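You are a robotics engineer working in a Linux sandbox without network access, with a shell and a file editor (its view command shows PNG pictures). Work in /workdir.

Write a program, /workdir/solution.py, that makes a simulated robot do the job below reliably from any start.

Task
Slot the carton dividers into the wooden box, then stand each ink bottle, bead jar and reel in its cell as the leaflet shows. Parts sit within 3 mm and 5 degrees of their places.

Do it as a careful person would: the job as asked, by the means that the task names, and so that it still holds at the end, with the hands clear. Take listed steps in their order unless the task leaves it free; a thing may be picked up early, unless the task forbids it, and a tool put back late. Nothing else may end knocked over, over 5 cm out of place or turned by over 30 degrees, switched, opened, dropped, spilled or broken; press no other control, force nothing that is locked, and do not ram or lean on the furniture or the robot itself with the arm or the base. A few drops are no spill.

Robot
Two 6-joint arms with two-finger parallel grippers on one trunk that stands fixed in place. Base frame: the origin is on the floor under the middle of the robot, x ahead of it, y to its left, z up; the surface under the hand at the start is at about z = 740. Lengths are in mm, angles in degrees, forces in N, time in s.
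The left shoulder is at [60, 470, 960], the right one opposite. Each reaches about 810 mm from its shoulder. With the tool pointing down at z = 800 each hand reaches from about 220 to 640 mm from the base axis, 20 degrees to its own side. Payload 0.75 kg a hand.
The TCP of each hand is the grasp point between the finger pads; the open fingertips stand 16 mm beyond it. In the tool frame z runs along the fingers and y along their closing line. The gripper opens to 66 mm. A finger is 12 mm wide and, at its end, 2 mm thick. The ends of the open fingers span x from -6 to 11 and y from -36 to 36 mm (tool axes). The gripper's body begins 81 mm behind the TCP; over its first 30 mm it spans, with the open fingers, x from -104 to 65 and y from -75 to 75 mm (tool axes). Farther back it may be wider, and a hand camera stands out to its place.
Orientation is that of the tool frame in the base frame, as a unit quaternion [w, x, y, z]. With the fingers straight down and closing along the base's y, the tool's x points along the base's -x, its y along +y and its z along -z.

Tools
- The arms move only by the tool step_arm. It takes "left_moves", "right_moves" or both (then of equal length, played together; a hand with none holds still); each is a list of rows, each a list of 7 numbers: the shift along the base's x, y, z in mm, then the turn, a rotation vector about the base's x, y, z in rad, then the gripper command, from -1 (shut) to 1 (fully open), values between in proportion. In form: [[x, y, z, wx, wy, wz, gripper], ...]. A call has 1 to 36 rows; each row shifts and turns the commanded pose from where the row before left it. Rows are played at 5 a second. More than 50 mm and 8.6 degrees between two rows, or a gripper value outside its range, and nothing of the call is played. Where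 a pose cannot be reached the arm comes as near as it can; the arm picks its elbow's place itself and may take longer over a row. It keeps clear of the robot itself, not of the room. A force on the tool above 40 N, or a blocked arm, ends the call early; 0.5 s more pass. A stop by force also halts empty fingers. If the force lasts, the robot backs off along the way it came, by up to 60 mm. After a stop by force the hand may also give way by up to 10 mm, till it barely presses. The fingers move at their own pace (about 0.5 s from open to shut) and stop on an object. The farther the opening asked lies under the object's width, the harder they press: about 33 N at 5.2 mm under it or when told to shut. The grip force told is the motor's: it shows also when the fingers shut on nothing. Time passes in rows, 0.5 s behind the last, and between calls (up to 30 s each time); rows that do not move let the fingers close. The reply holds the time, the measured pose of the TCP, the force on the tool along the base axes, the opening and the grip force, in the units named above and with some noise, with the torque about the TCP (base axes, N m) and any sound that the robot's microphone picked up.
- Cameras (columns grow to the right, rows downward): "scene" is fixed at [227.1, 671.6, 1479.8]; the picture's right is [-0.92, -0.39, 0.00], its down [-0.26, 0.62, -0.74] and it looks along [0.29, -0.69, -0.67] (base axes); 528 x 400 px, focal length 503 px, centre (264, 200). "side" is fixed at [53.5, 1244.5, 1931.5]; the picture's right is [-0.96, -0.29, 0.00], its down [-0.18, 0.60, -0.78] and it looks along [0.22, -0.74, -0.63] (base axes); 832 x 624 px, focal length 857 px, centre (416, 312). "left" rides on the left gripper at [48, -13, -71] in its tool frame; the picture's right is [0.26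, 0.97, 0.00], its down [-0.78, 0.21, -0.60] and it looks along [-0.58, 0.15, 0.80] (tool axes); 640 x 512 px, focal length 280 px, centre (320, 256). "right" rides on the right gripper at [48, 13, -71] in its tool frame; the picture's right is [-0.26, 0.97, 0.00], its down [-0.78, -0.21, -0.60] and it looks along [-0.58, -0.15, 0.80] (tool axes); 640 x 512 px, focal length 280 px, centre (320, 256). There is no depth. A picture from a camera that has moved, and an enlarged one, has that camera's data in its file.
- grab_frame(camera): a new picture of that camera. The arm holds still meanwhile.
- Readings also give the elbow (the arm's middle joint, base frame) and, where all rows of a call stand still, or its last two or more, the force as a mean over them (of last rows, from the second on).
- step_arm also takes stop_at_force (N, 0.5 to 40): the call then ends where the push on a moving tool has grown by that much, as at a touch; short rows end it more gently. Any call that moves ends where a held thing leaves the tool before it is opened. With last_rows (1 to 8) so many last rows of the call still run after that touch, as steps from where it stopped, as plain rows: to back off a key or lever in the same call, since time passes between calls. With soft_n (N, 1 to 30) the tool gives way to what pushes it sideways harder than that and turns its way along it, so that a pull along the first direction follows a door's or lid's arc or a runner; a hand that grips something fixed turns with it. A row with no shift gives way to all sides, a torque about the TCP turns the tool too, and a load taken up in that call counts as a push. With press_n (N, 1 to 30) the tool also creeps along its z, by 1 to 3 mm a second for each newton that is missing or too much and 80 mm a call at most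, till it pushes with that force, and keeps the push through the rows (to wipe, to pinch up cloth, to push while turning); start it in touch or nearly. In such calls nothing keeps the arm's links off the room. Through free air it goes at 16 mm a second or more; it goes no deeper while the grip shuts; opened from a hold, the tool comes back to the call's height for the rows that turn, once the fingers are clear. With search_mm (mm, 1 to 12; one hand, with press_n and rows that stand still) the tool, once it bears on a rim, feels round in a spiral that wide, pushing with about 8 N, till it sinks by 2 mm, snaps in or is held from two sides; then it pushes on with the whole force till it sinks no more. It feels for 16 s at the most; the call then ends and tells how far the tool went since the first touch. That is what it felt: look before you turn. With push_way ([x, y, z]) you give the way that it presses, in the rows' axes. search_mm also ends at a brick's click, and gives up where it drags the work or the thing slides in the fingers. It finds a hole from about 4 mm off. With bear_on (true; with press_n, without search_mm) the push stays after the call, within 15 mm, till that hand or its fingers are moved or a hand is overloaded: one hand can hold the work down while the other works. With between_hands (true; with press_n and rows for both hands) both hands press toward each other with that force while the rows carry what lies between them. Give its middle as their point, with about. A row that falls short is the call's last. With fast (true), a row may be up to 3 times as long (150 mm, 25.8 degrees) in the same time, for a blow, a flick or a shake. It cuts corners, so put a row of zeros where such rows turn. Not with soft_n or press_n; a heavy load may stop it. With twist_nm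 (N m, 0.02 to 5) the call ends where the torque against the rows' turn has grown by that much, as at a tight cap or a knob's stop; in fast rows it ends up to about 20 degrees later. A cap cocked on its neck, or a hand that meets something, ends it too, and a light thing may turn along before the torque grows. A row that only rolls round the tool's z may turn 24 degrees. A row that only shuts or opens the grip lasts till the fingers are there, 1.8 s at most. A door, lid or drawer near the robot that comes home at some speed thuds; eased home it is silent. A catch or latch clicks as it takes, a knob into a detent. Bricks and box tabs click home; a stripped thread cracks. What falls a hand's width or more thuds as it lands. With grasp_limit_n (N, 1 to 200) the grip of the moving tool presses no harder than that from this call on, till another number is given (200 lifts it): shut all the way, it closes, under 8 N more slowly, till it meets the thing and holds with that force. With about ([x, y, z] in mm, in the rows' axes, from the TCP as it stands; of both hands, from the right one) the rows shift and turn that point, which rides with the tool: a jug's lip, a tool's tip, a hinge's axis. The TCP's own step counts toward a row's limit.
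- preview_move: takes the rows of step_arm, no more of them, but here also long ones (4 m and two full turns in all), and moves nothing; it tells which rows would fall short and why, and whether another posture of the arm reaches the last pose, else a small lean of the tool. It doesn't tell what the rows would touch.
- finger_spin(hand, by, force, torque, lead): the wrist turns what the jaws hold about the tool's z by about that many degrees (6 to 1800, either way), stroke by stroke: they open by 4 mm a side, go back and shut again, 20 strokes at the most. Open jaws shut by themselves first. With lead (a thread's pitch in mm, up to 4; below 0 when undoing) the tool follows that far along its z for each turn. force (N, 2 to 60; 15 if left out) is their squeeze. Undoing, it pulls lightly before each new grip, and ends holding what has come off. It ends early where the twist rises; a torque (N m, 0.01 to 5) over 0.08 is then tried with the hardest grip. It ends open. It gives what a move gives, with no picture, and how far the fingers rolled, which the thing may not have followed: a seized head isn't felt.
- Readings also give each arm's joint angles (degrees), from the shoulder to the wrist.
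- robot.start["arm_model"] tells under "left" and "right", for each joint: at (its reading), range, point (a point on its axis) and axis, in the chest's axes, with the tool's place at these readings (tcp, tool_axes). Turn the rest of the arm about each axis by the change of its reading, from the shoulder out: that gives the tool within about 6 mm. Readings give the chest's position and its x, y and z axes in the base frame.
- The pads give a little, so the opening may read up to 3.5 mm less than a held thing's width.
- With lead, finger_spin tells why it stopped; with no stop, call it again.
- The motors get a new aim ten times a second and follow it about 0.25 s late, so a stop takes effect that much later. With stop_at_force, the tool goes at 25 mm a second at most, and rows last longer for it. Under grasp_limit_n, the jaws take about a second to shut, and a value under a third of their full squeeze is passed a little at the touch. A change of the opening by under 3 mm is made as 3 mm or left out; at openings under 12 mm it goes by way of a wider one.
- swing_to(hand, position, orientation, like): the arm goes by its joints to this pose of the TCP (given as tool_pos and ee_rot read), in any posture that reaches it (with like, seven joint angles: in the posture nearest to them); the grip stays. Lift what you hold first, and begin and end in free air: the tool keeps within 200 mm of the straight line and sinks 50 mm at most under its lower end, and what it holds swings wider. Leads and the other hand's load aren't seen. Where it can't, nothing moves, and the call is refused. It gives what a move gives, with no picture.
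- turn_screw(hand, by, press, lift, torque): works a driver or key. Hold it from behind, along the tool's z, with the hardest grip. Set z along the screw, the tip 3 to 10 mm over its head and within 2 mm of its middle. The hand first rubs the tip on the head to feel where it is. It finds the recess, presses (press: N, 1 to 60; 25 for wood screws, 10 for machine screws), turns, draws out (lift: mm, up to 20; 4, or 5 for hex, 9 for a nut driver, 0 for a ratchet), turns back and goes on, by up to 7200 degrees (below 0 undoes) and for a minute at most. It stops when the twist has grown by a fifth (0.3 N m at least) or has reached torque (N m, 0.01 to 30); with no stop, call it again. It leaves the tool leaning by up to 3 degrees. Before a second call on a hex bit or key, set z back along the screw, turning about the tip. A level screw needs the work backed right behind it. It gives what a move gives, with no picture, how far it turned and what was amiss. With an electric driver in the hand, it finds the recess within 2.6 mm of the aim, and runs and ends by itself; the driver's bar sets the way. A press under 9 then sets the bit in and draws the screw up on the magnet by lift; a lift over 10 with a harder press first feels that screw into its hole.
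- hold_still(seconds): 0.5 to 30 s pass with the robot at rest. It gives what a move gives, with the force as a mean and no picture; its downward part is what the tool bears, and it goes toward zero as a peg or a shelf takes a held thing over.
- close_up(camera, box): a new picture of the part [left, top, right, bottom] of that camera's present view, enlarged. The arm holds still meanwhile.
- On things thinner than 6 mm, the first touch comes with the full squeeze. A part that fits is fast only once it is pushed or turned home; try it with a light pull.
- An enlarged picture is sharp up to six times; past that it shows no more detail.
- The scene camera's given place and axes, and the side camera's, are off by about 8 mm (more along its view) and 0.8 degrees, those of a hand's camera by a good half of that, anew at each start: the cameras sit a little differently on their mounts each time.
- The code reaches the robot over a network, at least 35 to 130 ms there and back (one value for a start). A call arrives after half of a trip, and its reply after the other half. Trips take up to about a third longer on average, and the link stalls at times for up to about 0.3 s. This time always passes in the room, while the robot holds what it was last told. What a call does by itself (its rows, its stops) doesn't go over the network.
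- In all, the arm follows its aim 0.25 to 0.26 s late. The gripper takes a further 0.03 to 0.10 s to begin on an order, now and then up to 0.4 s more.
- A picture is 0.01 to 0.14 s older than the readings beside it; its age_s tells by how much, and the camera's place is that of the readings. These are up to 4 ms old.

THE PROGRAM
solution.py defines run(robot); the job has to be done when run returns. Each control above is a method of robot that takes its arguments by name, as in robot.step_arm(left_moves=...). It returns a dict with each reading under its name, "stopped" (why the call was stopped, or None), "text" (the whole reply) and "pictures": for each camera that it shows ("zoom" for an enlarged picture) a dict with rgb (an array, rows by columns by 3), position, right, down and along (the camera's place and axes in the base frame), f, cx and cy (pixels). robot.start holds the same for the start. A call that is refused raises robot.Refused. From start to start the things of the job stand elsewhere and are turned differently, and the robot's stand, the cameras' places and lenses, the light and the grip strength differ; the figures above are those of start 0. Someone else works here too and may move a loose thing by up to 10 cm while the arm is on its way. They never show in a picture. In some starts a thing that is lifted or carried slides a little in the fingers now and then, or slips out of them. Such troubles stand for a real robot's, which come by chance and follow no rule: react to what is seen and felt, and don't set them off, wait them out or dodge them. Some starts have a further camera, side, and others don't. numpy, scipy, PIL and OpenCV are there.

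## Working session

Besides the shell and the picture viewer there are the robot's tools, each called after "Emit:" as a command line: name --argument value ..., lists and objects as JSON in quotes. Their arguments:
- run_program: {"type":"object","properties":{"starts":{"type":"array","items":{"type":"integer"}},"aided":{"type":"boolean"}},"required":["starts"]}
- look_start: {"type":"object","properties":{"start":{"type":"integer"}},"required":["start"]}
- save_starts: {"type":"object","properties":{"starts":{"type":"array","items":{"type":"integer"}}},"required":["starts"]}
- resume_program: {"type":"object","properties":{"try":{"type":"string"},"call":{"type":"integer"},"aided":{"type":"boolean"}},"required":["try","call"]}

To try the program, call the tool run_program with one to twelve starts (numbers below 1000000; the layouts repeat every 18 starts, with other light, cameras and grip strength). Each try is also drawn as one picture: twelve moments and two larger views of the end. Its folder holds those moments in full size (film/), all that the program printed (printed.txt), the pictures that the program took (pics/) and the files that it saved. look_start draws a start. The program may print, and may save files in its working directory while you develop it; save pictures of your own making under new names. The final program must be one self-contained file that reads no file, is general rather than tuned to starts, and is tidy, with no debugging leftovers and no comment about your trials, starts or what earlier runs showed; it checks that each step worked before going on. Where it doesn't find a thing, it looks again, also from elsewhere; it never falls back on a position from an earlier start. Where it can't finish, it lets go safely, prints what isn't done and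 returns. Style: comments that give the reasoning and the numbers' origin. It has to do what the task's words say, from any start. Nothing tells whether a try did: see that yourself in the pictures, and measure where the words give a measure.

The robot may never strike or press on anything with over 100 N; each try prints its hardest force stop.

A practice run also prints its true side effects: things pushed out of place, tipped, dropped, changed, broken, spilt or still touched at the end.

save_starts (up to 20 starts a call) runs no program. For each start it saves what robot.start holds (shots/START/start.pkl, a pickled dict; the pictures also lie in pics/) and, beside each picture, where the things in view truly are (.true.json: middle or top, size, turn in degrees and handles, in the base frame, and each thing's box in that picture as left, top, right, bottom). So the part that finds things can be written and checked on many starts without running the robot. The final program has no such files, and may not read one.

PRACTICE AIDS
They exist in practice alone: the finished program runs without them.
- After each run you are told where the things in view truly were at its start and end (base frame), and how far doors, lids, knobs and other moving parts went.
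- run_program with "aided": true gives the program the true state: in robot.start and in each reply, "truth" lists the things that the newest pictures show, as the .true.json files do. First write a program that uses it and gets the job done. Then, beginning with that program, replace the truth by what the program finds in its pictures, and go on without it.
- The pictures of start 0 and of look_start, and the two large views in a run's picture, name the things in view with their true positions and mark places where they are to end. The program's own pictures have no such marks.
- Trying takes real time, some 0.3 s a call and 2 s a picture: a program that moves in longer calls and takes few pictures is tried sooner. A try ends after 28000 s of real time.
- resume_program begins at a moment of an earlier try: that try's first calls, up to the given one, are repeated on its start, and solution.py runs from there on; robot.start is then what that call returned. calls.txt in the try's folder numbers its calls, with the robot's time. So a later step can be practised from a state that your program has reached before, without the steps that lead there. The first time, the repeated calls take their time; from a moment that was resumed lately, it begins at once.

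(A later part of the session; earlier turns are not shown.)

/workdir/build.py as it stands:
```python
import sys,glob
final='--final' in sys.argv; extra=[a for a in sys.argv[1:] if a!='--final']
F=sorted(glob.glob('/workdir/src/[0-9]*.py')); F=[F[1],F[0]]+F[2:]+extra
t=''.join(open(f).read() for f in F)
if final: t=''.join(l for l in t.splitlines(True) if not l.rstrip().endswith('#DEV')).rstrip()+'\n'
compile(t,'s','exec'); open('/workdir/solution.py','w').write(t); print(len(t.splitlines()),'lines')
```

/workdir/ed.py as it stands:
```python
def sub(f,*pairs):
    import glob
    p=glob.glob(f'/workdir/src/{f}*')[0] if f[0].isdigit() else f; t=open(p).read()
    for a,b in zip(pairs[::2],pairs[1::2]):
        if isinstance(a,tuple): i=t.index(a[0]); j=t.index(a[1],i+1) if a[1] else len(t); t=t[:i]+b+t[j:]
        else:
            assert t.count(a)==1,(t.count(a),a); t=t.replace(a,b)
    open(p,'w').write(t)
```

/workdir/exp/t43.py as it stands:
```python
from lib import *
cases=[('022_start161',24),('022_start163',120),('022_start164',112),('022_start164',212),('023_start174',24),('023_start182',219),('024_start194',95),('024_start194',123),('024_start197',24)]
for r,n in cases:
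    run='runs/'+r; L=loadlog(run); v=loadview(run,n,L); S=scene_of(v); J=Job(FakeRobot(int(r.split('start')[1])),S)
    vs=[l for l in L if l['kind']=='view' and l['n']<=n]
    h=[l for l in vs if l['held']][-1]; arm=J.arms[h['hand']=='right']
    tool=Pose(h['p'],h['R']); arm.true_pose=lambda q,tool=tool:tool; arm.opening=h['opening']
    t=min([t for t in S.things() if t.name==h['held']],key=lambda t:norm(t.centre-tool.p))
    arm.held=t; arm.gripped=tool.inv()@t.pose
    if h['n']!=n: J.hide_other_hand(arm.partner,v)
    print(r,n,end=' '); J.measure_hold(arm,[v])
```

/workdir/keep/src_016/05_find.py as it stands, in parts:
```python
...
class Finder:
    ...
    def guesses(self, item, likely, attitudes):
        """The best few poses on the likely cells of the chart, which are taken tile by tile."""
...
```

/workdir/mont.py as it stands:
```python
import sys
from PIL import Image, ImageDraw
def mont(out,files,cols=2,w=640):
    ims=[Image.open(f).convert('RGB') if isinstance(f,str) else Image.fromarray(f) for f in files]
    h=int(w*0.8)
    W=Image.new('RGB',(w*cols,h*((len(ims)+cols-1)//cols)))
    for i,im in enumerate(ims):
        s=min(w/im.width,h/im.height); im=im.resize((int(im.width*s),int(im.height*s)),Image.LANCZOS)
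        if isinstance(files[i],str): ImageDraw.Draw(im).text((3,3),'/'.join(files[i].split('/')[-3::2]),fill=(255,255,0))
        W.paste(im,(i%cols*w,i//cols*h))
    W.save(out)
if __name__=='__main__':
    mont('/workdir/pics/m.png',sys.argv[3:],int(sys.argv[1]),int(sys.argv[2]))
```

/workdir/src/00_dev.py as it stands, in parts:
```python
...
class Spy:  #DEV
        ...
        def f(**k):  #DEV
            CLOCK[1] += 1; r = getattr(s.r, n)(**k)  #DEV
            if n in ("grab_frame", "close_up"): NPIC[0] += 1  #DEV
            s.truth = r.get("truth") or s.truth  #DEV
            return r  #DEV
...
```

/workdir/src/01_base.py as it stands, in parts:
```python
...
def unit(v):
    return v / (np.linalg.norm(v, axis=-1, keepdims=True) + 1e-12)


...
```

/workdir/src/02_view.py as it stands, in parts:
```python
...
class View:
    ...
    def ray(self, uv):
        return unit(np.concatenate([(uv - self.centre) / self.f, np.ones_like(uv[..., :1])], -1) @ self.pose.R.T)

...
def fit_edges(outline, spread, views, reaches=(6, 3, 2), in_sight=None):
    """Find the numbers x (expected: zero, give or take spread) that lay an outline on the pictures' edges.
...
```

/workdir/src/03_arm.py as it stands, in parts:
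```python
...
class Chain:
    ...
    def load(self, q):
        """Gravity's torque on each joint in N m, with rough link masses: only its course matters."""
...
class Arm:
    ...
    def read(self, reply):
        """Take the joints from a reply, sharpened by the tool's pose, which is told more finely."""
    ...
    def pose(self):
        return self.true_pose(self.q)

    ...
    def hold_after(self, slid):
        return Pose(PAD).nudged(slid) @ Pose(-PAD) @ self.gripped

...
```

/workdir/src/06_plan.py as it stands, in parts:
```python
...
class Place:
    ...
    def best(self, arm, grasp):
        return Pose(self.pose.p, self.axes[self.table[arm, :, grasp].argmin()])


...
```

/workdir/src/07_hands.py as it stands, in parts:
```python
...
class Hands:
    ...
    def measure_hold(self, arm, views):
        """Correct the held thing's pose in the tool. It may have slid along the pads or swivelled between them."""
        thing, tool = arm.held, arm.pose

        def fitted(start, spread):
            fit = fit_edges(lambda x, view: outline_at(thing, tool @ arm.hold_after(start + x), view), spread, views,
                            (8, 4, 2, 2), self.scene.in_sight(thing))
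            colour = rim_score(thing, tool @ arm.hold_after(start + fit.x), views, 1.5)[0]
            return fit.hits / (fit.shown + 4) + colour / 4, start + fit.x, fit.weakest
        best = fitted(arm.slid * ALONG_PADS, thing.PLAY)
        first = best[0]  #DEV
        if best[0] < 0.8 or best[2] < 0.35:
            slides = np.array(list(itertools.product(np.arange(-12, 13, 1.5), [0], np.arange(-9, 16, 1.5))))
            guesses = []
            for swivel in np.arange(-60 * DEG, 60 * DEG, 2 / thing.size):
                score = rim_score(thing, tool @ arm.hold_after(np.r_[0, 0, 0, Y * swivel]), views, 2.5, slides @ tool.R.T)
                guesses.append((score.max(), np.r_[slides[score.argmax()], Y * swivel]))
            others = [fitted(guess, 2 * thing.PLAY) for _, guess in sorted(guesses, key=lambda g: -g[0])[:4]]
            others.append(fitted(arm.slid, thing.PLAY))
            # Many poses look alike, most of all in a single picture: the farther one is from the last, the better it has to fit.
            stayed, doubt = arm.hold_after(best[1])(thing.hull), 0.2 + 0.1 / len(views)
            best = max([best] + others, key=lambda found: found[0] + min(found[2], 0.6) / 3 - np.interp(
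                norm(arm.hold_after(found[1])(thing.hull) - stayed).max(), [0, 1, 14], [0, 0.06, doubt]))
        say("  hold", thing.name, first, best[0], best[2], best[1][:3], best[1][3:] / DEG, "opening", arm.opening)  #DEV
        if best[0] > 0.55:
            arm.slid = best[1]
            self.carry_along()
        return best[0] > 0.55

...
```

```bash
cd /workdir && python3 build.py && for d in runs/025*; do echo "== $d"; grep -E 'While|!!|No way| [LR][0-9]+.*>| shut |hold' $d/printed.txt | awk '/ [LR][0-9]+.*>/{n=0} /hold/{n++; if(n>1) next} {print}' | cut -c1-130; done
```

```text
2313 lines
== runs/025_start1
53/40 p16 blue bottle R133 x-2 h3>404,-110L(88.6)
94/49 p18   shut 32.0 31.6 25.3
102/52 p19   hold blue bottle 1.03 1.03 0.95 [-0.32 0.06 -0.4] [-0.21 0.57 -0.22] opening 31.6
111/58 p21 blue bottle R60 x0 h25>430,-125(9.5)
127/65 p23   shut 32.0 31.0 25.7
136/68 p24   hold blue bottle 1.05 1.05 0.69 [0.42 -0.07 -0.11] [0.01 0.51 -0.02] opening 31.0
145/74 p26 blue bottle R32f x0 h50>(0.3)
160/82 p28   shut 20.6 19.5 25.5
176/89 p31   hold blue bottle 1.04 1.04 0.83 [1.03 -0.12 0.21] [0.5 0.13 0.32] opening 19.5
== runs/025_start13
48/40 p16 pink jar R133 x-2 h3>350,81L(53.2)
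90/48 p18   shut 34.0 31.7 25.0
98/51 p19   hold pink jar 1.0 1.0 0.86 [-0.02 -0.33 -0.74] [-0.15 0.9 -0.2] opening 31.7
108/57 p21 pink jar L52 x0 h26>(3.0)
123/65 p23   shut 34.0 31.6 25.1
136/71 p26   hold pink jar 0.84 0.84 0.42 [-0.3 0.06 -0.87] [-0.17 -0.96 0.22] opening 31.6
148/82 p32 grey reel R90E x-6 h26>440,-59L(57.8)
160/89 p34   shut 52 51.0 25.1
166/92 p35   hold grey reel 1.05 1.05 0.92 [1.22 -0.2 -0.37] [0.22 0.18 0.22] opening 51.0
175/98 p37 grey reel R48 x0 h26>(6.4)
192/107 p39   shut 32.0 28.4 25.3
205/113 p42   hold grey reel 1.03 1.03 0.77 [-0.02 -0.57 -0.82] [0.11 -0.37 -0.11] opening 28.4
217/126 p48 black reel R133 x-5 h1>427,-172L(55.9)
243/137 p50   shut 32.0 30.4 24.4
257/141 p51   hold black reel 0.94 0.94 0.82 [-0.77 -0.06 -0.12] [0.09 0.96 0.08] opening 30.4
266/147 p53 black reel R60 x0 h25>440,-85(9.0)
283/155 p55   shut 32.0 28.6 24.9
292/158 p56   hold black reel 1.05 1.05 1.0 [-0.2 -0.1 -0.11] [0.2 -0.19 -0.34] opening 28.4
301/164 p58 black reel R24f x0 h41>(0.1)
317/173 p60   shut 32.0 28.6 25.3
331/180 p63   hold black reel 1.08 1.08 0.85 [-0.02 0.15 0.41] [-0.01 -0.02 -0.0] opening 28.6
== runs/025_start17
49/40 p16 grey reel R120f x0 h26>440,-144L(80.6)
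While bringing the grey reel: the grey reel is not where it was.
135/77 p32 grey reel R133 x-2 h3>440,-196L(73.9)
170/84 p34   shut 32.0 30.4 33.5
177/87 p35   hold grey reel 0.96 0.96 0.7 [1.38 -0.23 -0.39] [-0.05 0.51 -0.08] opening 30.4
187/93 p37 grey reel R60 x0 h25>(3.5)
202/102 p39   shut 32.0 28.2 33.0
213/108 p42   hold grey reel 1.09 1.09 0.84 [-0.58 -0.22 1.04] [-0.09 0.07 0.17] opening 28.2
== runs/025_start2
48/40 p16 yellow bottle L90E x-6 h29>281,120L(26.6)
While bringing the yellow bottle: the yellow bottle is not where it was.
96/51 p20 yellow bottle R90E x-6 h29>284,-14L(26.7)
110/60 p22   shut 58 57.0 32.7
122/64 p23   hold yellow bottle 0.75 0.75 0.41 [0.11 -0.02 -0.85] [-0.7 0.05 0.85] opening 57.0
132/70 p25 yellow bottle L44f x0 h26>(2.9)
149/79 p27   shut 32.0 30.8 32.7
164/89 p32   hold yellow bottle 1.02 1.02 0.67 [-1.42 0.25 1.11] [0.25 -1.12 0.27] opening 30.8
180/107 p38   shut 32.0 31.1 33.4
190/118 p40 green bottle R90E x-6 h29>284,-14L(59.0)
206/129 p42   shut 58 57.0 33.3
214/132 p43   hold green bottle 0.71 1.01 0.39 [8.6 -0.0 2.36] [-2.32 -54.1 -0.02] opening 57.0
214/132 p43 green bottle R92E x-7 h29>455,-104L(13.2)
230/136 p44   hold green bottle 1.09 1.09 0.89 [8.3 0.02 3.4] [-0.4 -53.99 -0.19] opening 57.0
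239/142 p46 green bottle L44f x0 h26>(5.6)
257/152 p48   shut 32.0 31.1 32.9
273/162 p53   hold green bottle 0.89 0.89 0.66 [0.41 -0.06 1.18] [0.32 -0.07 0.31] opening 31.1
293/186 p59   shut 32.0 31.1 32.6
304/198 p61   shut 32.0 31.1 33.3
== runs/025_start22
50/40 p16 green bottle R133 x-2 h3>342,35L(54.8)
89/47 p18   shut 32.0 31.6 22.9
97/50 p19   hold green bottle 1.01 1.01 0.92 [1.03 -0.03 -0.87] [0.24 0.42 0.25] opening 31.6
107/56 p21 green bottle L48 x0 h26>(7.5)
124/64 p23   shut 32.0 31.1 22.5
139/74 p28   hold green bottle 0.92 0.92 0.63 [-0.43 0.06 0.32] [-0.07 0.5 0.07] opening 31.1
== runs/025_start24
52/40 p16 green bottle R120 x0 h10>460,-194L(105.4)
96/51 p18   shut 32.0 31.4 26.0
106/54 p19   hold green bottle 1.03 1.03 1.0 [0.75 0.1 -0.84] [0.04 1.06 0.05] opening 31.4
115/60 p21 green bottle R36f x0 h26>(2.1)
134/69 p23   shut 32.0 31.0 26.3
152/80 p28   hold green bottle 0.96 0.96 0.69 [-0.76 -0.19 0.89] [0.08 -0.91 0.06] opening 31.0
== runs/025_start29
50/40 p16 green bottle R120f x0 h26>609,-375L(86.5)
92/48 p18   shut 32.0 31.1 31.5
105/52 p19   hold green bottle 1.05 1.05 0.82 [1.05 -0.1 -0.57] [0.08 -0.13 -0.14] opening 30.8
114/58 p21 green bottle R48f x0 h26>(5.1)
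127/66 p23   shut 32.0 31.1 32.1
145/77 p28   hold green bottle 0.63 0.69 0.5 [-0.53 -0.65 5.02] [0.91 0.41 1.02] opening 30.8
145/77 p28 green bottle R48f x-3 h30>(0.2)
147/80 p30   hold green bottle 0.87 0.87 0.68 [-1.2 -0.58 5.61] [0.93 -0.18 1.05] opening 30.8
== runs/025_start3
51/40 p16 yellow bottle R47f x-5 h56>(33.6)
92/49 p18   shut 20.6 18.9 21.8
   !! [94.6, 50] ['stopped in row 7 (right hand): the held thing left the tool; the commanded pose is now the measured one']
While bringing the yellow bottle: the yellow bottle slipped out of the right hand.
105/56 p20 yellow bottle R48f x0 h26>(4.9)
116/64 p22   shut 32.0 31.2 22.3
133/75 p27   hold yellow bottle 1.08 1.08 0.84 [-1.71 -0.26 0.73] [-0.3 -1.45 -0.35] opening 31.2
147/89 p33   shut 32.0 31.1 21.8
155/96 p35 green bottle R90E x-6 h29>469,-175L(33.2)
175/105 p37   shut 58 57.2 21.7
183/108 p38   hold green bottle 1.11 1.11 1.0 [-0.39 -0.15 0.2] [-0.52 -0.06 0.34] opening 57.2
192/114 p40 green bottle R36f x0 h26>(3.6)
207/125 p42   shut 32.0 31.2 22.1
223/135 p47   hold green bottle 0.99 0.99 0.8 [-0.88 -0.32 -0.02] [-0.23 -0.77 -0.16] opening 31.2
234/146 p53 pink jar R133 x-5 h1>350,151L(50.0)
249/153 p55   shut 34.0 31.7 22.5
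260/157 p56   hold pink jar 1.02 1.02 0.93 [0.48 -0.33 -1.52] [0.21 -0.0 0.14] opening 31.7
270/163 p58 pink jar L52 x0 h26>(3.0)
While bringing the pink jar: the pink jar is not where it was.
296/174 p62 pink jar L100f x0 h26>350,198L(13.3)
312/181 p64   shut 34.0 31.6 21.9
319/184 p65   hold pink jar 1.04 1.04 0.88 [0.35 0.1 0.6] [-0.02 0.69 0.12] opening 31.6
329/190 p67 pink jar L52 x0 h26>(2.9)
345/197 p69   shut 34.0 31.6 22.1
357/203 p72   hold pink jar 0.89 0.89 0.45 [-0.33 0.24 -0.52] [0.04 -1.35 -0.05] opening 31.6
== runs/025_start32
52/40 p16 grey reel R130 x0 h26>312,104L(75.8)
93/47 p18   shut 32.0 28.2 33.4
101/50 p19   hold grey reel 0.99 0.99 0.71 [1.08 -0.21 -0.16] [0.08 -0.13 0.09] opening 28.2
110/56 p21 grey reel L44f x0 h26>(3.0)
128/65 p23   shut 32.0 28.3 33.5
141/71 p26   hold grey reel 1.1 1.1 0.92 [0.47 0.06 0.48] [0.45 0.49 0.42] opening 28.3
156/85 p32 black reel R133 x-5 h1>312,104L(57.5)
176/91 p34   shut 32.0 30.4 33.5
189/95 p35   hold black reel 0.97 0.97 0.78 [0.1 -0.01 0.17] [-0.25 0.42 -0.27] opening 30.4
199/101 p37 black reel L44f x0 h26>433,167(9.9)
219/109 p39   shut 32.0 28.2 33.0
228/112 p40   hold black reel 0.93 0.93 0.73 [0.16 0.14 -0.92] [-0.09 0.67 -0.07] opening 28.3
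237/118 p42 black reel L28f x0 h41>(0.3)
246/125 p44   shut 32.0 28.3 33.1
268/138 p50   hold black reel 0.98 0.98 0.66 [0.0 0.12 -0.08] [0.13 -0.6 0.07] opening 28.3
```

```bash
cd /workdir && cat > /tmp/t.py <<'E'
exec(open('exp/t43.py').read().replace("cases=","_fe=fit_edges\ndef fit_edges(*a,**k):\n    f=_fe(*a,**k); print('(%.0f/%d w%.2f)'%(f.hits,f.shown,f.weakest),end=' '); return f\nimport lib; lib.fit_edges=fit_edges\ncases="))
E
./py /tmp/t.py
```

```text
022_start161 24 (98/104 w0.92) 0/0 p0   hold long divider 1.06 1.06 0.92 [0.08 0.06 -0.16] [0.06 0.11 0.02] opening 0.8
022_start163 120 (31/44 w0.57) 0/0 p0   hold brown reel 0.82 0.82 0.57 [-0.16 -0.08 0.33] [-0.01 0.03 0.03] opening 30.5
022_start164 112 (30/47 w0.22) (32/54 w0.33) (27/50 w0.42) (39/49 w0.38) (38/49 w0.47) (30/47 w0.22) 0/0 p0   hold brown reel 0.72 0.93 0.47 [4.6 -0.11 3.32] [-0.11 1.9 0.16] opening 30.6
022_start164 212 (24/42 w0.38) (43/52 w0.62) (8/27 w0.21) (10/40 w0.11) (32/50 w0.48) (24/42 w0.38) 0/0 p0   hold pink jar 0.62 0.88 0.62 [1.58 -0.52 13.19] [1.84 -8.66 0.14] opening 31.7
023_start174 24 (86/98 w0.79) 0/0 p0   hold long divider 1.03 1.03 0.79 [0.14 0.08 -0.44] [0.22 1.12 0.3] opening 1.2
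023_start182 219 (19/41 w0.42) (33/45 w0.43) (36/42 w0.70) (35/44 w0.56) (34/45 w0.50) (19/41 w0.42) 0/0 p0   hold pink jar 0.53 0.95 0.7 [-0.21 -0.01 7.81] [-2.77 -2.01 -0.06] opening 31.8
024_start194 95 (25/47 w0.22) (44/50 w0.79) (43/50 w0.76) (46/49 w0.85) (32/49 w0.44) (25/47 w0.22) 0/0 p0   hold teal jar 0.63 1.07 0.85 [6.4 -0.02 0.67] [-0.5 -1.85 0.62] opening 31.5
024_start194 123 (17/24 w0.34) (20/41 w0.27) (21/38 w0.34) (23/27 w0.62) (19/24 w0.58) (17/24 w0.34) 0/0 p0   hold red bottle 0.76 0.9 0.62 [4.2 0.7 1.22] [1.1 -15.83 0.5] opening 19.4
024_start197 24 (104/108 w0.95) 0/0 p0   hold long divider 1.09 1.09 0.95 [0.22 0.05 -0.55] [0.14 0.11 0.04] opening 1.2
```

```bash
cd /workdir && python3 - <<'E'
from ed import sub
sub('07','start + fit.x, fit.weakest','start + fit.x, fit',
'if best[0] < 0.8 or best[2] < 0.35:','if best[0] < 0.8 or best[2].weakest < 0.35:',
'''            # Many poses look alike, most of all in a single picture: the farther one is from the last, the better it has to fit.
            stayed, doubt = arm.hold_after(best[1])(thing.hull), 0.2 + 0.1 / len(views)
''','''            # The less of the outline shows, the more poses look alike: one far from the last has to fit that much better.
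            stayed, doubt = arm.hold_after(best[1])(thing.hull), np.interp(best[2].shown, [25, 55], [0.36, 0.25])
''','min(found[2], 0.6)','min(found[2].weakest, 0.6)','first, best[0], best[2], best','first, best[0], best[2].weakest, best')
E
./py exp/t43.py; cat src/05_find.py
```

```text
022_start161 24 0/0 p0   hold long divider 1.06 1.06 0.92 [0.08 0.06 -0.16] [0.06 0.11 0.02] opening 0.8
022_start163 120 0/0 p0   hold brown reel 0.82 0.82 0.57 [-0.16 -0.08 0.33] [-0.01 0.03 0.03] opening 30.5
022_start164 112 0/0 p0   hold brown reel 0.72 0.93 0.47 [4.6 -0.11 3.32] [-0.11 1.9 0.16] opening 30.6
022_start164 212 0/0 p0   hold pink jar 0.62 0.88 0.62 [1.58 -0.52 13.19] [1.84 -8.66 0.14] opening 31.7
023_start174 24 0/0 p0   hold long divider 1.03 1.03 0.79 [0.14 0.08 -0.44] [0.22 1.12 0.3] opening 1.2
023_start182 219 0/0 p0   hold pink jar 0.53 0.95 0.7 [-0.21 -0.01 7.81] [-2.77 -2.01 -0.06] opening 31.8
024_start194 95 0/0 p0   hold teal jar 0.63 1.07 0.85 [6.4 -0.02 0.67] [-0.5 -1.85 0.62] opening 31.5
024_start194 123 0/0 p0   hold red bottle 0.76 0.76 0.34 [-0.72 0.11 0.25] [0.16 -1.3 0.04] opening 19.4
024_start197 24 0/0 p0   hold long divider 1.09 1.09 0.95 [0.22 0.05 -0.55] [0.14 0.11 0.04] opening 1.2
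# ---------------------------------------------------------------- finding the things

# Median colours under the light of MAT_COLOUR.
COLOURS = {"red": (130, 32, 23), "yellow": (214, 157, 43), "green": (46, 85, 42), "blue": (43, 56, 108),
           "pink": (212, 145, 164), "teal": (58, 106, 96), "purple": (110, 70, 116), "orange": (175, 92, 37),
           "white": (190, 169, 151), "brown": (95, 57, 38), "grey": (115, 105, 99), "black": (57, 50, 48),
           "long divider": (42, 62, 55), "short divider": (120, 87, 33), "wood": (225, 180, 125), "wall": (160, 58, 48)}
TOP_LEVELS = {"white": 5.52, "grey": 5.08, "black": 4.22}
SHADES = np.array([[1, 0, 1 / 3], [-1, 1, 1 / 3], [0, -1, 1 / 3]], np.float32)     # to two tints and a level


def colour_match(log, colour, light):
    """From 0 to 1. Shade changes the level much, sheen the saturation, but neither changes the hue."""
    plain = np.log(np.array(COLOURS[colour]) + 8)
    burnt = np.minimum(plain + 0.3, np.log(255 + 8) - light)        # its lit side in an overexposed picture
    seen, gap = (log - np.float32(light)) @ SHADES, np.inf
    for own in np.float32([plain, burnt] if (burnt < plain + 0.25).any() else [plain]) @ SHADES:
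        d, strength = seen - own, norm(own[:2])
        hue = unit(own[:2] + 1e-6)
        gap = np.minimum(gap, ((d[..., 0] * hue[0] + d[..., 1] * hue[1]) / (0.04 + 0.27 * strength)) ** 2
                         + ((d[..., 0] * hue[1] - d[..., 1] * hue[0]) / (0.04 + 0.07 * strength)) ** 2
                         + (d[..., 2] / 0.36) ** 2)
    return np.clip(1.4 - gap / 8, 0, 1)


def tipped(heading, tilt=90):
    """Axes of an item that is tipped over by so many degrees, with its top toward the heading."""
    return rot_z(heading * DEG) @ rot_y(tilt * DEG)


def end_for_end(item):
    return item.pose @ Pose(Z * item.height, rot_x(np.pi))


def lid_is_at_foot(scene, jar, view):
    """Beads show in a jar up to its plain lid. Tells whether a picture from the side has them at the supposed top."""
    if not jar.name.endswith("jar") or abs(unit(view.pose.p - jar.centre) @ jar.pose.R[:, 2]) > 0.8:
        return False
    toward = unit(jar.pose.local(view.pose.p) * [1, 1, 0]) * jar.radius
    band = np.array([rot_z(a * DEG) @ toward + Z * z for a in range(-50, 51, 4) for z in np.arange(3.5, 10, 0.8)])
    speckle, amounts = norm(view.smooth - blur(view.smooth, 3)), []
    for pose in (jar.pose, end_for_end(jar) @ Pose(R=rot_z(-2 * np.arctan2(toward[1], toward[0])))):
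        uv = view.px(pose(band))
        use = view.shows(uv) & scene.in_sight(jar)(view, pose(band))
        amounts.append(np.median(sample(speckle, uv[use])) if use.sum() > 40 else np.nan)
    say("  speckle", np.array(amounts) * 10)  #DEV
    return amounts[1] > 1.5 * amounts[0]


def fit_at_rest(scene, thing, pose, views, mm, reaches, rise=1e-3):
    """Refine the pose of a resting thing. Its height and tilt are only open if it leans. Gives the pose and the fit."""
    centre, hinge = Pose(pose(thing.middle), pose.R), unit(np.cross(Z, pose.R[:, 2]))
    leans = 0.02 < abs(pose.R[2, 2]) < 0.995

    def placed(x):
        return centre.nudged(np.r_[0, 0, 0, x[4] * hinge]).nudged(np.r_[x[:3], x[3] * Z]) @ Pose(-thing.middle)
    spread = [mm, mm, mm if leans else rise, mm / thing.size, mm / thing.size if leans else 1e-5]
    fit = fit_edges(lambda x, view: outline_at(thing, placed(x), view), spread, views, reaches, scene.in_sight(thing))
    return placed(fit.x), fit


def shade_fits(scene, item, pose, views):
    """White, grey and black differ by level alone. That is told best where the item is lit as the mat is."""
    if item.colour not in TOP_LEVELS:
        return True
    if pose.R[2, 2] > 0.9:
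        points = pose(ring(12) * 8 + Z * item.height)
    else:
        points = pose(np.outer(np.linspace(6, item.height - 6, 12), Z) + unit(pose.R[2] * [1, 1, 0]) * (item.radius - 1))
    gaps = np.zeros(len(TOP_LEVELS))
    for view in views:
        uv = view.px(points)
        use = view.shows(uv) & scene.in_sight(item)(view, points)
        if use.sum() > 5:
            expected = np.minimum(np.array(list(TOP_LEVELS.values())) + view.light.mean(), np.log(255))
            gaps += (expected - np.median(sample(view.log, uv[use]).mean(1))) ** 2 * max(unit(view.pose.p - points[0])[2] - 0.2, 0)
    return gaps[list(TOP_LEVELS).index(item.colour)] <= gaps.min()


def rim_score(item, pose, views, mm, shifts=np.zeros((1, 3)), in_sight=None):
    """For the pose under each shift: the share of its outline with its colour inside and another outside."""
    total, shown, centre = np.zeros(len(shifts)), 5.0, pose(item.middle)
    for view in views:
        weight = np.clip(2 - norm(centre - view.pose.p) / 320, 0, 1)
        if weight > 0 and view.inside(view.px(centre), -60):
            points, ways, facing = outline_at(item, pose, view, False)
            points, out = points[facing], unit(np.cross(ways, view.pose.p - points))[facing]
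            weight = weight * in_sight(view, points) if in_sight else weight
            out *= mm * np.sign(dot(points - centre, out))[:, None]
            within, outside = view.px(np.stack([points - out, points + out])[:, None] + shifts[:, None])
            use, colour = view.shows(within) * view.shows(outside) * weight, sample(view.smooth, within)
            step = np.clip((norm(colour - sample(view.smooth, outside)) - 0.05) / 0.25, 0, 1)
            total, shown = total + dot(use * step, colour_match(colour, item.colour, view.light)), shown + use.sum(1)
    return total / shown


class Finder:
    """Searches located pictures. Colours, laid on a chart of the table, tell where; outlines decide."""

    CELL = 2.5

    def __init__(self, scene, views):
        self.scene, self.views, self.layers, self.near_edges = scene, views, {}, {}
        self.steps = {view: blur(norm(view.smooth - blur(view.smooth, 2.5)), 9) for view in views}
        x, y = np.meshgrid(np.arange(-330, 270, self.CELL), np.arange(-540, 540, self.CELL), indexing="ij")
        self.places = scene.mat(np.stack([x, y, 0 * x], -1))
        self.places[..., 2] = scene.ground(self.places)

    def layer(self, height):
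        """For each picture: where the chart's places at that height are in it, and how much it counts there."""
        if height not in self.layers:
            points = self.places + Z * height
            self.layers[height] = [(uv, view.shows(uv) * np.clip(2 - norm(points - view.pose.p) / 320, 0, 1))
                                   for view in self.views for uv in [view.px(points).astype(np.float32)]]
        return self.layers[height]

    def chart(self, height, judge):
        total, weights = np.zeros(self.places.shape[:2], np.float32), 0.1
        for (uv, weight), view in zip(self.layer(height), self.views):
            total[weight > 0] += judge(view, uv[weight > 0]) * weight[weight > 0]
            weights = weights + weight
        return np.float32(total / weights)

    def colour_chart(self, colour, height):
        return self.chart(height, lambda view, uv: colour_match(sample(view.smooth, uv), colour, view.light))

    def best_match(self, patterns, yaws):
        """Lay patterns (chart, points, weight) on their charts: the best score and yaw at each place."""
        best, best_yaw, half = np.full(self.places.shape[:2], -9.0), np.zeros(self.places.shape[:2]), 56
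        for yaw in yaws:
            score = 0
            for chart, points, weight in patterns:
                kernel = np.zeros((2 * half + 1, 2 * half + 1), np.float32)
                np.add.at(kernel, tuple(np.round(points @ rot_z(yaw).T / self.CELL + half).astype(int).T[:2]), weight / len(points))
                score = score + cv2.filter2D(chart, -1, kernel, borderType=cv2.BORDER_CONSTANT)
            best_yaw[score > best] = yaw
            best = np.maximum(best, score)
        return best, best_yaw

    def peaks(self, score, yaw, count, least):
        for _ in range(count):
            at = np.unravel_index(score.argmax(), score.shape)
            if score[at] > least:
                yield Pose(self.places[at], self.scene.mat.R @ rot_z(yaw[at]))
            score = np.where(norm(self.places - self.places[at]) < 20, -9, score)

    def box(self):
        box, (x, y) = self.scene.box, (BOX_OUTER + BOX_INNER) / 2
        front = along_lines([((-x, -y, 0), (-x, y, 0))], 4)[0]
        others = along_lines([((x, -y, 0), (x, y, 0)), ((-x, y, 0), (x, y, 0)), ((-x, -y, 0), (x, -y, 0))], 4)[0]
        paler = self.chart(RIM, lambda view, uv: (sample(view.smooth, uv) - view.light - MAT_COLOUR)[:, 0] > 0.2)
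        wood = self.colour_chart("wood", RIM) * paler
        patterns = [(self.colour_chart("wall", RIM), front, 1.0),
                    (wood, np.r_[others, others * 1.1], np.repeat([2.0, -2.0], len(others)))]
        for pose in self.peaks(*self.best_match(patterns, np.arange(-180, 180, 3) * DEG), 3, 0.5):
            pose, fit = fit_at_rest(self.scene, box, pose, self.views, 3, (4, 3, 2))
            if fit.share > 0.6 and fit.hits > 150:
                self.scene.move_box(pose)
                box.home = box.home if box.home and norm(box.home.p - pose.p) < 10 else pose
                return

    def dividers(self, wanted):
        for name in {d.name for d in wanted}:
            left = [d for d in wanted if d.name == name]
            half = left[0].half
            line = np.outer(np.arange(-half - 14, half + 15, 2), X)
            chart = (self.colour_chart(name, 10) + self.colour_chart(name, 19)) * (self.scene.off_mat(self.places) < 0)
            weight = np.r_[np.where(np.abs(line[:, 0]) < half, 1.5, -1.5), np.full(2 * len(line), -0.4)]
            match = self.best_match([(chart, np.r_[line, line + 9 * Y, line - 9 * Y], weight)], np.arange(-180, 0, 2) * DEG)
            for pose in self.peaks(*match, 20, 0.2):
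                if left and self.scene.distance(pose([left[0].middle]))[0] > 3:
                    # The two edges of its top are easily mistaken for each other, hence several starts.
                    pose = fit_at_rest(self.scene, left[0], pose, self.views, 3, (6, 3))[0]
                    pose, fit = max((fit_at_rest(self.scene, left[0], pose @ Pose(y * Y), self.views, 2, (2, 2))
                                     for y in (-CARD, 0, CARD)), key=lambda found: found[1].hits)
                    if fit.share > 0.6 and fit.hits > 40 and fit.spread[:2].max() < 1:
                        left.pop().pose = pose

    def likely(self, item, height):
        """The chart's cells over which there is, at that height, a free ball of the item's colour with edges near it."""
        if height not in self.near_edges:       # even surfaces give steps of 0.01
            self.near_edges[height] = self.chart(height, lambda view, uv: sample(self.steps[view], uv) > 0.016) > 0.4
        chart = blur(self.colour_chart(item.colour, height), 2.5) * self.near_edges[height]
        likely = chart > max(0.3, 0.6 * chart.max())
        likely[likely] = self.scene.distance(self.places[likely] + height * Z, item) > 10
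        return likely

    def best_pose(self, item, likely, attitudes, lifts=(0,), mm=2.5):
        """Try the attitudes, so far off the ground, on the likely cells, tile by tile; then refine the best few."""
        cells, found = np.argwhere(likely), []
        cells = cells[(cells % 2).all(1)] if len(attitudes) > 1 else cells
        tiles = cells[:, 0] // 16 * 1000 + cells[:, 1] // 16
        for tile in np.unique(tiles):
            places = self.places[tuple(cells[tiles == tile].T)]
            shifts = np.concatenate([places - places.mean(0) + lift * Z for lift in lifts])
            for R in attitudes:
                pose = Pose(places.mean(0) - R @ item.middle * [1, 1, 0] - (item.hull @ R[2]).min() * Z, R)
                score = rim_score(item, pose, self.views, mm, shifts)
                found.append((score.max(), pose.shifted(shifts[score.argmax()])))
        return max([(0, None)] + [self.judged(item, pose, mm) for score, pose in sorted(found, key=lambda f: -f[0])[:4] if score > 0.3],
                   key=lambda f: f[0])

    def judged(self, item, pose, mm):
        scene = self.scene
        pose, fit = fit_at_rest(scene, item, pose, self.views, 3, (10, 6, 6, 3, 2) if mm > 3 else (6, 3, 2))
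        if scene.distance(pose([item.middle]), item)[0] < 12 or not shade_fits(scene, item, pose, self.views):
            return 0, pose
        # A match means less if it cuts 5 mm into another thing, or lies among the leaflet's and the rags' many edges.
        core = np.concatenate([ring(8) * (r - 8) + Z * z for r, low, high, _, _ in item.drums
                               for z in np.arange(8, item.height - 7, 5) if low <= z < high])
        doubtful = scene.distance(pose(core), item).min() < 3 or scene.off_clutter(pose(item.middle)) < item.radius
        rim = rim_score(item, pose, self.views, 1.5, in_sight=scene.in_sight(item))[0]
        return (fit.hits / (fit.shown + 8) + rim) / 2 - 0.14 * doubtful, pose

    def item(self, item, enough):
        scene, turn = self.scene, 360 if item.kind == "bottle" else 180     # the others' ends look alike from afar
        likely = self.likely(item, 16)
        found = [self.best_pose(item, likely, [np.eye(3)])]
        if found[0][0] < 0.75:
            found.append(self.best_pose(item, likely, [tipped(heading) for heading in range(0, turn, 15)]))
        if found[-1][0] < 0.75 and item.last_pose and scene.box.pose:
            # Having fallen on the box, it may lean in a cell or on a wall, or lie on top.
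            likely = self.likely(item, 28) | self.likely(item, 50)
            likely &= (np.abs(scene.box.pose.local(self.places)[..., :2]) < BOX_OUTER + 45).all(-1)
            attitudes = [tipped(heading, tilt) for tilt in range(0, turn // 2 + 1, 20)
                         for heading in np.arange(0, 360, 20 / max(np.sin(tilt * DEG), 0.01))]
            score, pose = self.best_pose(item, likely, attitudes, (0, 11, CARD_HEIGHT, 35, 50), 4)
            found.append((score - 0.06, pose))      # so much more freedom always fits a little better
        score, pose = max(found, key=lambda f: f[0])
        item.score, item.scores = score, [f[0] for f in found]  #DEV
        if score > enough:
            item.pose = pose
            foot, top = scene.off_mat(pose([0 * Z, item.height * Z]))
            if turn == 180 and abs(pose.R[2, 2]) < 0.02 and top < foot - 1:
                item.pose = end_for_end(item)       # the best guess is that it has toppled off the mat

    def all_lost(self, enough):
        lost = self.scene.lost()
        if self.scene.box in lost:
            self.box()
        self.dividers([thing for thing in lost if isinstance(thing, Divider)])
        for thing in lost:      # the reels, whose colours tell least, come last
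            if isinstance(thing, Item):
                self.item(thing, enough)
```

```bash
cd /workdir && python3 build.py --final && grep -nE 'DEV|say\(|note\(|noteview|pickle|open\(|truth|trial|start [0-9]|earlier run' solution.py; python3 -m pyflakes solution.py 2>&1 | head; awk 'length>130' solution.py | wc -l; awk 'length>120' solution.py | wc -l; python3 - <<'E'
import ast,re,collections
src=open('solution.py').read(); t=ast.parse(src)
names=collections.Counter(re.findall(r'[A-Za-z_]\w*',src))
for n in ast.walk(t):
    if isinstance(n,(ast.FunctionDef,ast.ClassDef)) and names[n.name]<2: print('unused def',n.name)
    if isinstance(n,ast.Name) and isinstance(n.ctx,ast.Store) and names[n.id]<2: print('unused name',n.id,n.lineno)
    if isinstance(n,ast.Attribute) and isinstance(n.ctx,ast.Store) and names[n.attr]<2: print('unused attr',n.attr,n.lineno)
import symtable,builtins
def walk(tab,glob):
    for s in tab.get_symbols():
        if s.is_global() and s.is_referenced() and s.get_name() not in glob and not hasattr(builtins,s.get_name()): print('undefined',tab.get_name(),s.get_name())
        if tab.get_type()=='function' and s.is_local() and not s.is_referenced() and s.get_name() not in('_','self','.0'):
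            def used(tb): return any(s.get_name() in [x.get_name() for x in c.get_symbols() if x.is_free()] or used(c) for c in tb.get_children())
            if not used(tab): print('unused local',tab.get_name(),s.get_name())
    for c in tab.get_children(): walk(c,glob)
T=symtable.symtable(src,'s','exec'); walk(T,{s.get_name() for s in T.get_symbols() if s.is_assigned() or s.is_imported() or s.is_namespace()})
E
grep -n '#' solution.py | sed 's/^\([0-9]*\):.*#/\1 #/' | cut -c1-170
```

```text
2247 lines
python3.13: No module named pyflakes
6
30
unused def run
unused def __matmul__
unused def __call__
unused def at_height
unused local fit_edges in_sight
unused local count_lines mm
unused local count_lines line
unused local count_lines bold
unused local count_lines off
unused local outline ways
unused local outline eye
unused local outline fine
unused local distance p
unused local things but
unused local layer points
unused local finger_points opening
unused local grasps_of grasp
unused local grasps_of top
unused local grasps_of body
unused local tabulate arm
unused local refit enough
unused local tour shift
unused local tour swing
21 # from the robot's description
22 # the mat is 9 mm thick
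24 # the leaflet leans back from this far behind the mat's middle, this far to each side
25 # they lie off both ends of the mat: between these x, and beyond this y
26 # pitch of the mat's lines; every fifth from its middle is bold
107 # ---------------------------------------------------------------- pictures
132 # the 8 calms the grain in the dark
134 # what the hand's own fingers cover
191 # Dividing by the wider surroundings' level counts dark and bright edges alike without shifting them.
209 # The share among those points that pin down the worst-supported direction, such as a divider's two ends.
237 # grain alone makes steps of 0.04
251 # ---------------------------------------------------------------- the mat
253 # the light that all colours here refer to
254 # in that light, the table is a slightly warm white
256 # The grid in pieces of one pitch: their middles from the mat's middle, and the direction across each.
275 # the brighter half is mostly table, and tells the cast
297 # Cameras differ in their cast, so the mat's colour is taken from the brownish places where it should be.
303 # real edges are steeper than the lines
312 # pixels per mm
408 # ---------------------------------------------------------------- the arms
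410 # Link lengths as in the arm model. The upper arm is cranked: 300 mm up and 59.55 mm ahead.
412 # the elbow's reading when the arm is stretched
415 # where the fingers bear on a thing: near their tips, as they toe in
417 # Joints in the order waist, shoulder, elbow, forearm roll, wrist, hand roll. A joint rests anywhere within
418 # STICKS of where its aim would put it, and lands within about SCATTER when it does move.
421 # how far it hangs under its aim, per N m
424 # A finger's corners: tool x, outward from half the opening, tool z. It is a wedge, and toes in by 6 degrees.
432 # The gripper's body in the tool frame: rail, palm, the large camera housing, the hand camera.
500 # Expected size of what makes the readings wrong: six joint zeros, six gives under load, the mat's place.
502 # with these fitted, the model is good to 0.7 mm
512 # what the last picture adds to the model, and where
513 # learnt part of how far the joints hang off their aim
514 # rows count from the aim, which no reading tells
516 # the thing in the fingers
517 # its pose in the tool when taken, and its shift since
518 # what the opening reads when shut on nothing
519 # the last picture, until the arm moves on
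532 # -- where the hand truly is
582 # The picture's and the model's errors add up. A strip of grid leaves some directions wholly open.
653 # -- moving
660 # more than that was making up for a wrong aim
682 # either way, the robot has changed its aims
701 # A joint that has slid shows where the middle of its play lies; one that stuck shows a limit.
705 # twice what friction and lag explain
772 # ---------------------------------------------------------------- the things (sizes as measured in close-ups)
774 # of the cells
775 # heights in the box, over the mat
778 # as far as an item can be from the middle of its cell
791 # a part's place in the box's frame; for the box, where it was found
851 # how it may sit otherwise in the fingers than thought
873 # Drums as radius, bottom, top, and the rounding of their lower and upper edge (0: no edge to be seen).
908 # a shoulder goes on into the neck
917 # Where cap and body overlap, the one edge is hidden and the other has the same colour on both sides.
935 # The leaflet's view from above: the far row first, each row from the left as seen from the red wall.
1034 # ---------------------------------------------------------------- finding the things
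1036 # Median colours under the light of MAT_COLOUR.
1042 # to two tints and a level
1048 # its lit side in an overexposed picture
1204 # The two edges of its top are easily mistaken for each other, hence several starts.
1213 # even surfaces give steps of 0.01
1240 # A match means less if it cuts 5 mm into another thing, or lies among the leaflet's and the rags' many edges.
1248 # the others' ends look alike from afar
1254 # Having fallen on the box, it may lean in a cell or on a wall, or lie on top.
1260 # so much more freedom always fits a little better
1266 # the best guess is that it has toppled off the mat
1273 # the reels, whose colours tell least, come last
1278 # ---------------------------------------------------------------- planning
1280 # nothing travels lower than 20 mm over a bottle in the box
1281 # room between each finger and the thing it is about to take
1282 # and the thing that it has let go
1283 # x of the front and z of the top of the plate that the arms stand on
1284 # what one more pick and place, or a change of hands, weighs against a poor posture
1286 # Points all over the gripper's body and over one finger.
1289 # from the fingertip
1308 # it can be sent to 70 degrees and sags on; its end stop is at 72
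1349 # The camera looks 37 degrees ahead of the fingers, so a flipped, leaning hand sees from above.
1354 # Between the slots, and 5 mm under the top edge, so that the tips stay over the rack's blocks.
1355 # The very end, from the side, is the last resort for taking it over.
1365 # Of one that has fallen into a cell, only an end may stick out.
1368 # Of one that lies at arm's length, only the near end may be in reach of the fingertips.
1371 # One that lies crosswise there, or along a wall, can only be taken by its two ends.
1387 # The hand comes straight down, so the fingers have to close along a line that is about level.
1395 # Held far from its middle, a lying item may swivel in the fingers.
1450 # a leaning hand reaches 180 mm back
1456 # it may be laid down again, turned
1507 # another has fallen in there
1526 # rather leave placed and far ones
1547 # Only slotting it in needs a good posture: the way to the meeting counts for little.
1571 # ---------------------------------------------------------------- looking, moving, taking and letting go
1573 # the shifts and the turn by which a held thing can slide
1587 # -- looking
1593 # How far the arm's model may be off shrinks as it learns from more postures.
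1649 # -- moving
1667 # the arm trails its aim by a row, and would cut the corner
1721 # -- measuring
1731 # it may have moved farther, and lie on the wrong edges
1733 # the box's walls have two plies, so it half fits 3 mm off too
1775 # The less of the outline shows, the more poses look alike: one far from the last has to fit that much better.
1813 # -- taking and letting go
1820 # The pads give, so the opening reads up to 3.5 mm under a thing's width.
1827 # the fingers push it to their middle
1853 # ---------------------------------------------------------------- putting the parts in
1855 # how far a part may be from its place, by the task
1856 # and by the pictures: the rest is left for the error of measuring
1879 # The open fingers straddle the divider's plane, so within that plane they can't hit it.
1950 # The hand leads the box by the play in the grooves and the give of the fingers.
2027 # The floor may come a little sooner than measured, and pressing on it would spoil the centring.
2043 # ---------------------------------------------------------------- the job
2047 # Where a hand looks on its side: x and y from the mat's middle, and how it is turned.
2053 # the last: a picture with too little to fit
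2054 # Far rows first and the middle before the sides: a leaning hand then passes over empty cells.
2222 # the short ones lock the long ones in, so none can be made up for later
```

```bash
cd /workdir && ls exp; grep -l 'step_arm' exp/* ; cat exp/inject.py; grep -rn at_height --include=*.py . | grep -v keep/ | grep -v solution | cut -c1-80 | head
```

```text
calib.py
candA.pkl
candB.pkl
col.pkl
collect.py
drop.py
ends.py
errs.pkl
feats.pkl
fing.py
first.py
geo.py
grid.py
ident.py
ident_a.py
inject.py
letgo.pkl
ov.py
prev.py
prev2.py
sag.py
score.py
short.py
stop.py
surv.py
t1.py
t10.py
t11.py
t12.py
t13.py
t14.py
t15.py
t16.py
t17.py
t18.py
t19.py
t2.py
t20.py
t21.py
t22.py
t23.py
t24.py
t25.py
t26.py
t27.py
t28.py
t29.py
t3.py
t30.py
t31.py
t32.py
t33.py
t34.py
t35.py
t36.py
t37.py
t38.py
t39.py
t4.py
t40.py
t41.py
t42.py
t43.py
t5.py
t6.py
t7.py
t8.py
t9.py
tri.py
truth022.py
exp/prev.py
exp/prev2.py


_play = Arm.play
_st = dict(rng=None, n=0, done=set())
def play(self, aims, grips):
    if _st["rng"] is None: _st["rng"] = np.random.default_rng(int(abs(self.robot.start["pictures"]["scene"]["rgb"][:50].sum())))
    rng = _st["rng"]
    if isinstance(self.held, Item) and len(aims) > 6 and self.pose.p[2] > CRUISE and _st["n"] < 4 and self.held.name not in _st["done"] and max(grips) < 1 \
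            and norm(self.chain.forward(aims[-1]).p[:2] - self.chain.forward(self.q).p[:2]) > 40 and rng.random() < 0.33:
        _st["n"] += 1; _st["done"].add(self.held.name)
        k = int(rng.integers(max(0, len(aims) - 6), len(aims))); aims = list(aims) + [aims[-1]] * 7
        grips = [0] * k + [self.width + 9] * 3 + [0] * (len(aims) - k - 3); say("INJECT", self.held.name, len(aims) - 7 - k)
    return _play(self, aims, grips)
Arm.play = play
./src/02_view.py:39:    def at_height(self, uv, z):
```

```bash
cd /workdir && python3 - <<'E'
from ed import sub
sub('02','''    def ray(self, uv):
        return unit(np.concatenate([(uv - self.centre) / self.f, np.ones_like(uv[..., :1])], -1) @ self.pose.R.T)

    def at_height(self, uv, z):
        d = self.ray(np.asarray(uv, float))
        return self.pose.p + d * (z - self.pose.p[2]) / np.minimum(d[..., 2:], -1e-3)

''','')
sub('05','hence several starts.','hence several first guesses.')
E
grep -n '\.ray(' src/*; cat dev.py | head -30; head -12 runs/024_start184/calls.txt | cut -c1-200; ls runs/024_start184 runs/024_start184/pics | head -30; ./py - <<'E'
import pickle
s=pickle.load(open('shots/4/start.pkl','rb')); print([k for k in s]); print([k for k in s['pictures']['left']])
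E
```

```text
import numpy as np, pickle, json, glob, cv2, sys
from PIL import Image
from mont import mont
np.set_printoptions(suppress=True,linewidth=170,precision=2)
def loadpic(path):
    m=json.load(open(path[:-4]+'.json')); m={k:np.array(v) if isinstance(v,list) else v for k,v in m.items()}
    m['rgb']=np.array(Image.open(path).convert('RGB')); m['path']=path; return m
def picn(run,n,cam='*'): return loadpic(glob.glob(f'{run}/pics/{n:03d}_{cam}.png')[0])
def rect(rgb,C,R,f,cx,cy,z,x0,x1,y0,y1,res):
    X,Y=np.meshgrid(np.arange(x0,x1,res),np.arange(y0,y1,res),indexing='ij')
    P=(np.stack([X,Y,np.full_like(X,z)],-1)-C)@R
    w=np.maximum(P[...,2],1e-3)
    return cv2.remap(rgb,(P[...,0]/w*f+cx-.5).astype('f4'),(P[...,1]/w*f+cy-.5).astype('f4'),cv2.INTER_LINEAR)
def rectp(p,*a): return rect(p['rgb'],p['position'],np.stack([p['right'],p['down'],p['along']],1),p['f'],p['cx'],p['cy'],*a)
def show(im): Image.fromarray(im).save('/workdir/pics/m.png')
def picn(run,n,cam='*'):
    L=[l['n'] for l in pickle.load(open(run+'/log.pkl','rb')) if l['kind']=='pic']
    F=[f for f in sorted(glob.glob(f'{run}/pics/*.png'),key=lambda f:int(f.split('/')[-1].split('_')[0])) if '/000_' not in f]
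    return loadpic(F[L.index(n)])
1 1.5 s swing_to
2 3.8 s step_arm
3 5.2 s step_arm
4 6.3 s step_arm
5 6.4 s grab_frame
6 7.6 s step_arm
7 7.6 s grab_frame
8 9.3 s swing_to
9 11.1 s step_arm
10 12.4 s step_arm
11 13.6 s step_arm
12 13.6 s grab_frame
runs/024_start184:
calls.txt
film
film.png
log.pkl
pics
printed.txt
solution.py

runs/024_start184/pics:
000_left.json
000_left.png
000_right.json
000_right.png
000_scene.json
000_scene.png
000_side.json
000_side.png
006_left.json
006_left.png
008_left.json
008_left.png
014_right.json
014_right.png
016_right.json
016_right.png
019_left.json
019_left.png
021_left.json
021_left.png
['stopped', 'text', 't', 'left_tool_pos', 'left_ee_rot', 'left_ft_force', 'left_moment', 'left_gripper_width', 'left_finger_force', 'left_joint angles', 'left_elbow', 'right_tool_pos', 'right_ee_rot', 'right_ft_force', 'right_moment', 'right_gripper_width', 'right_finger_force', 'right_joint angles', 'right_elbow', 'chest position', 'chest axes', 'pictures', 'arm_model']
['position', 'right', 'down', 'along', 'f', 'cx', 'cy', 'age_s', 'rgb']
```

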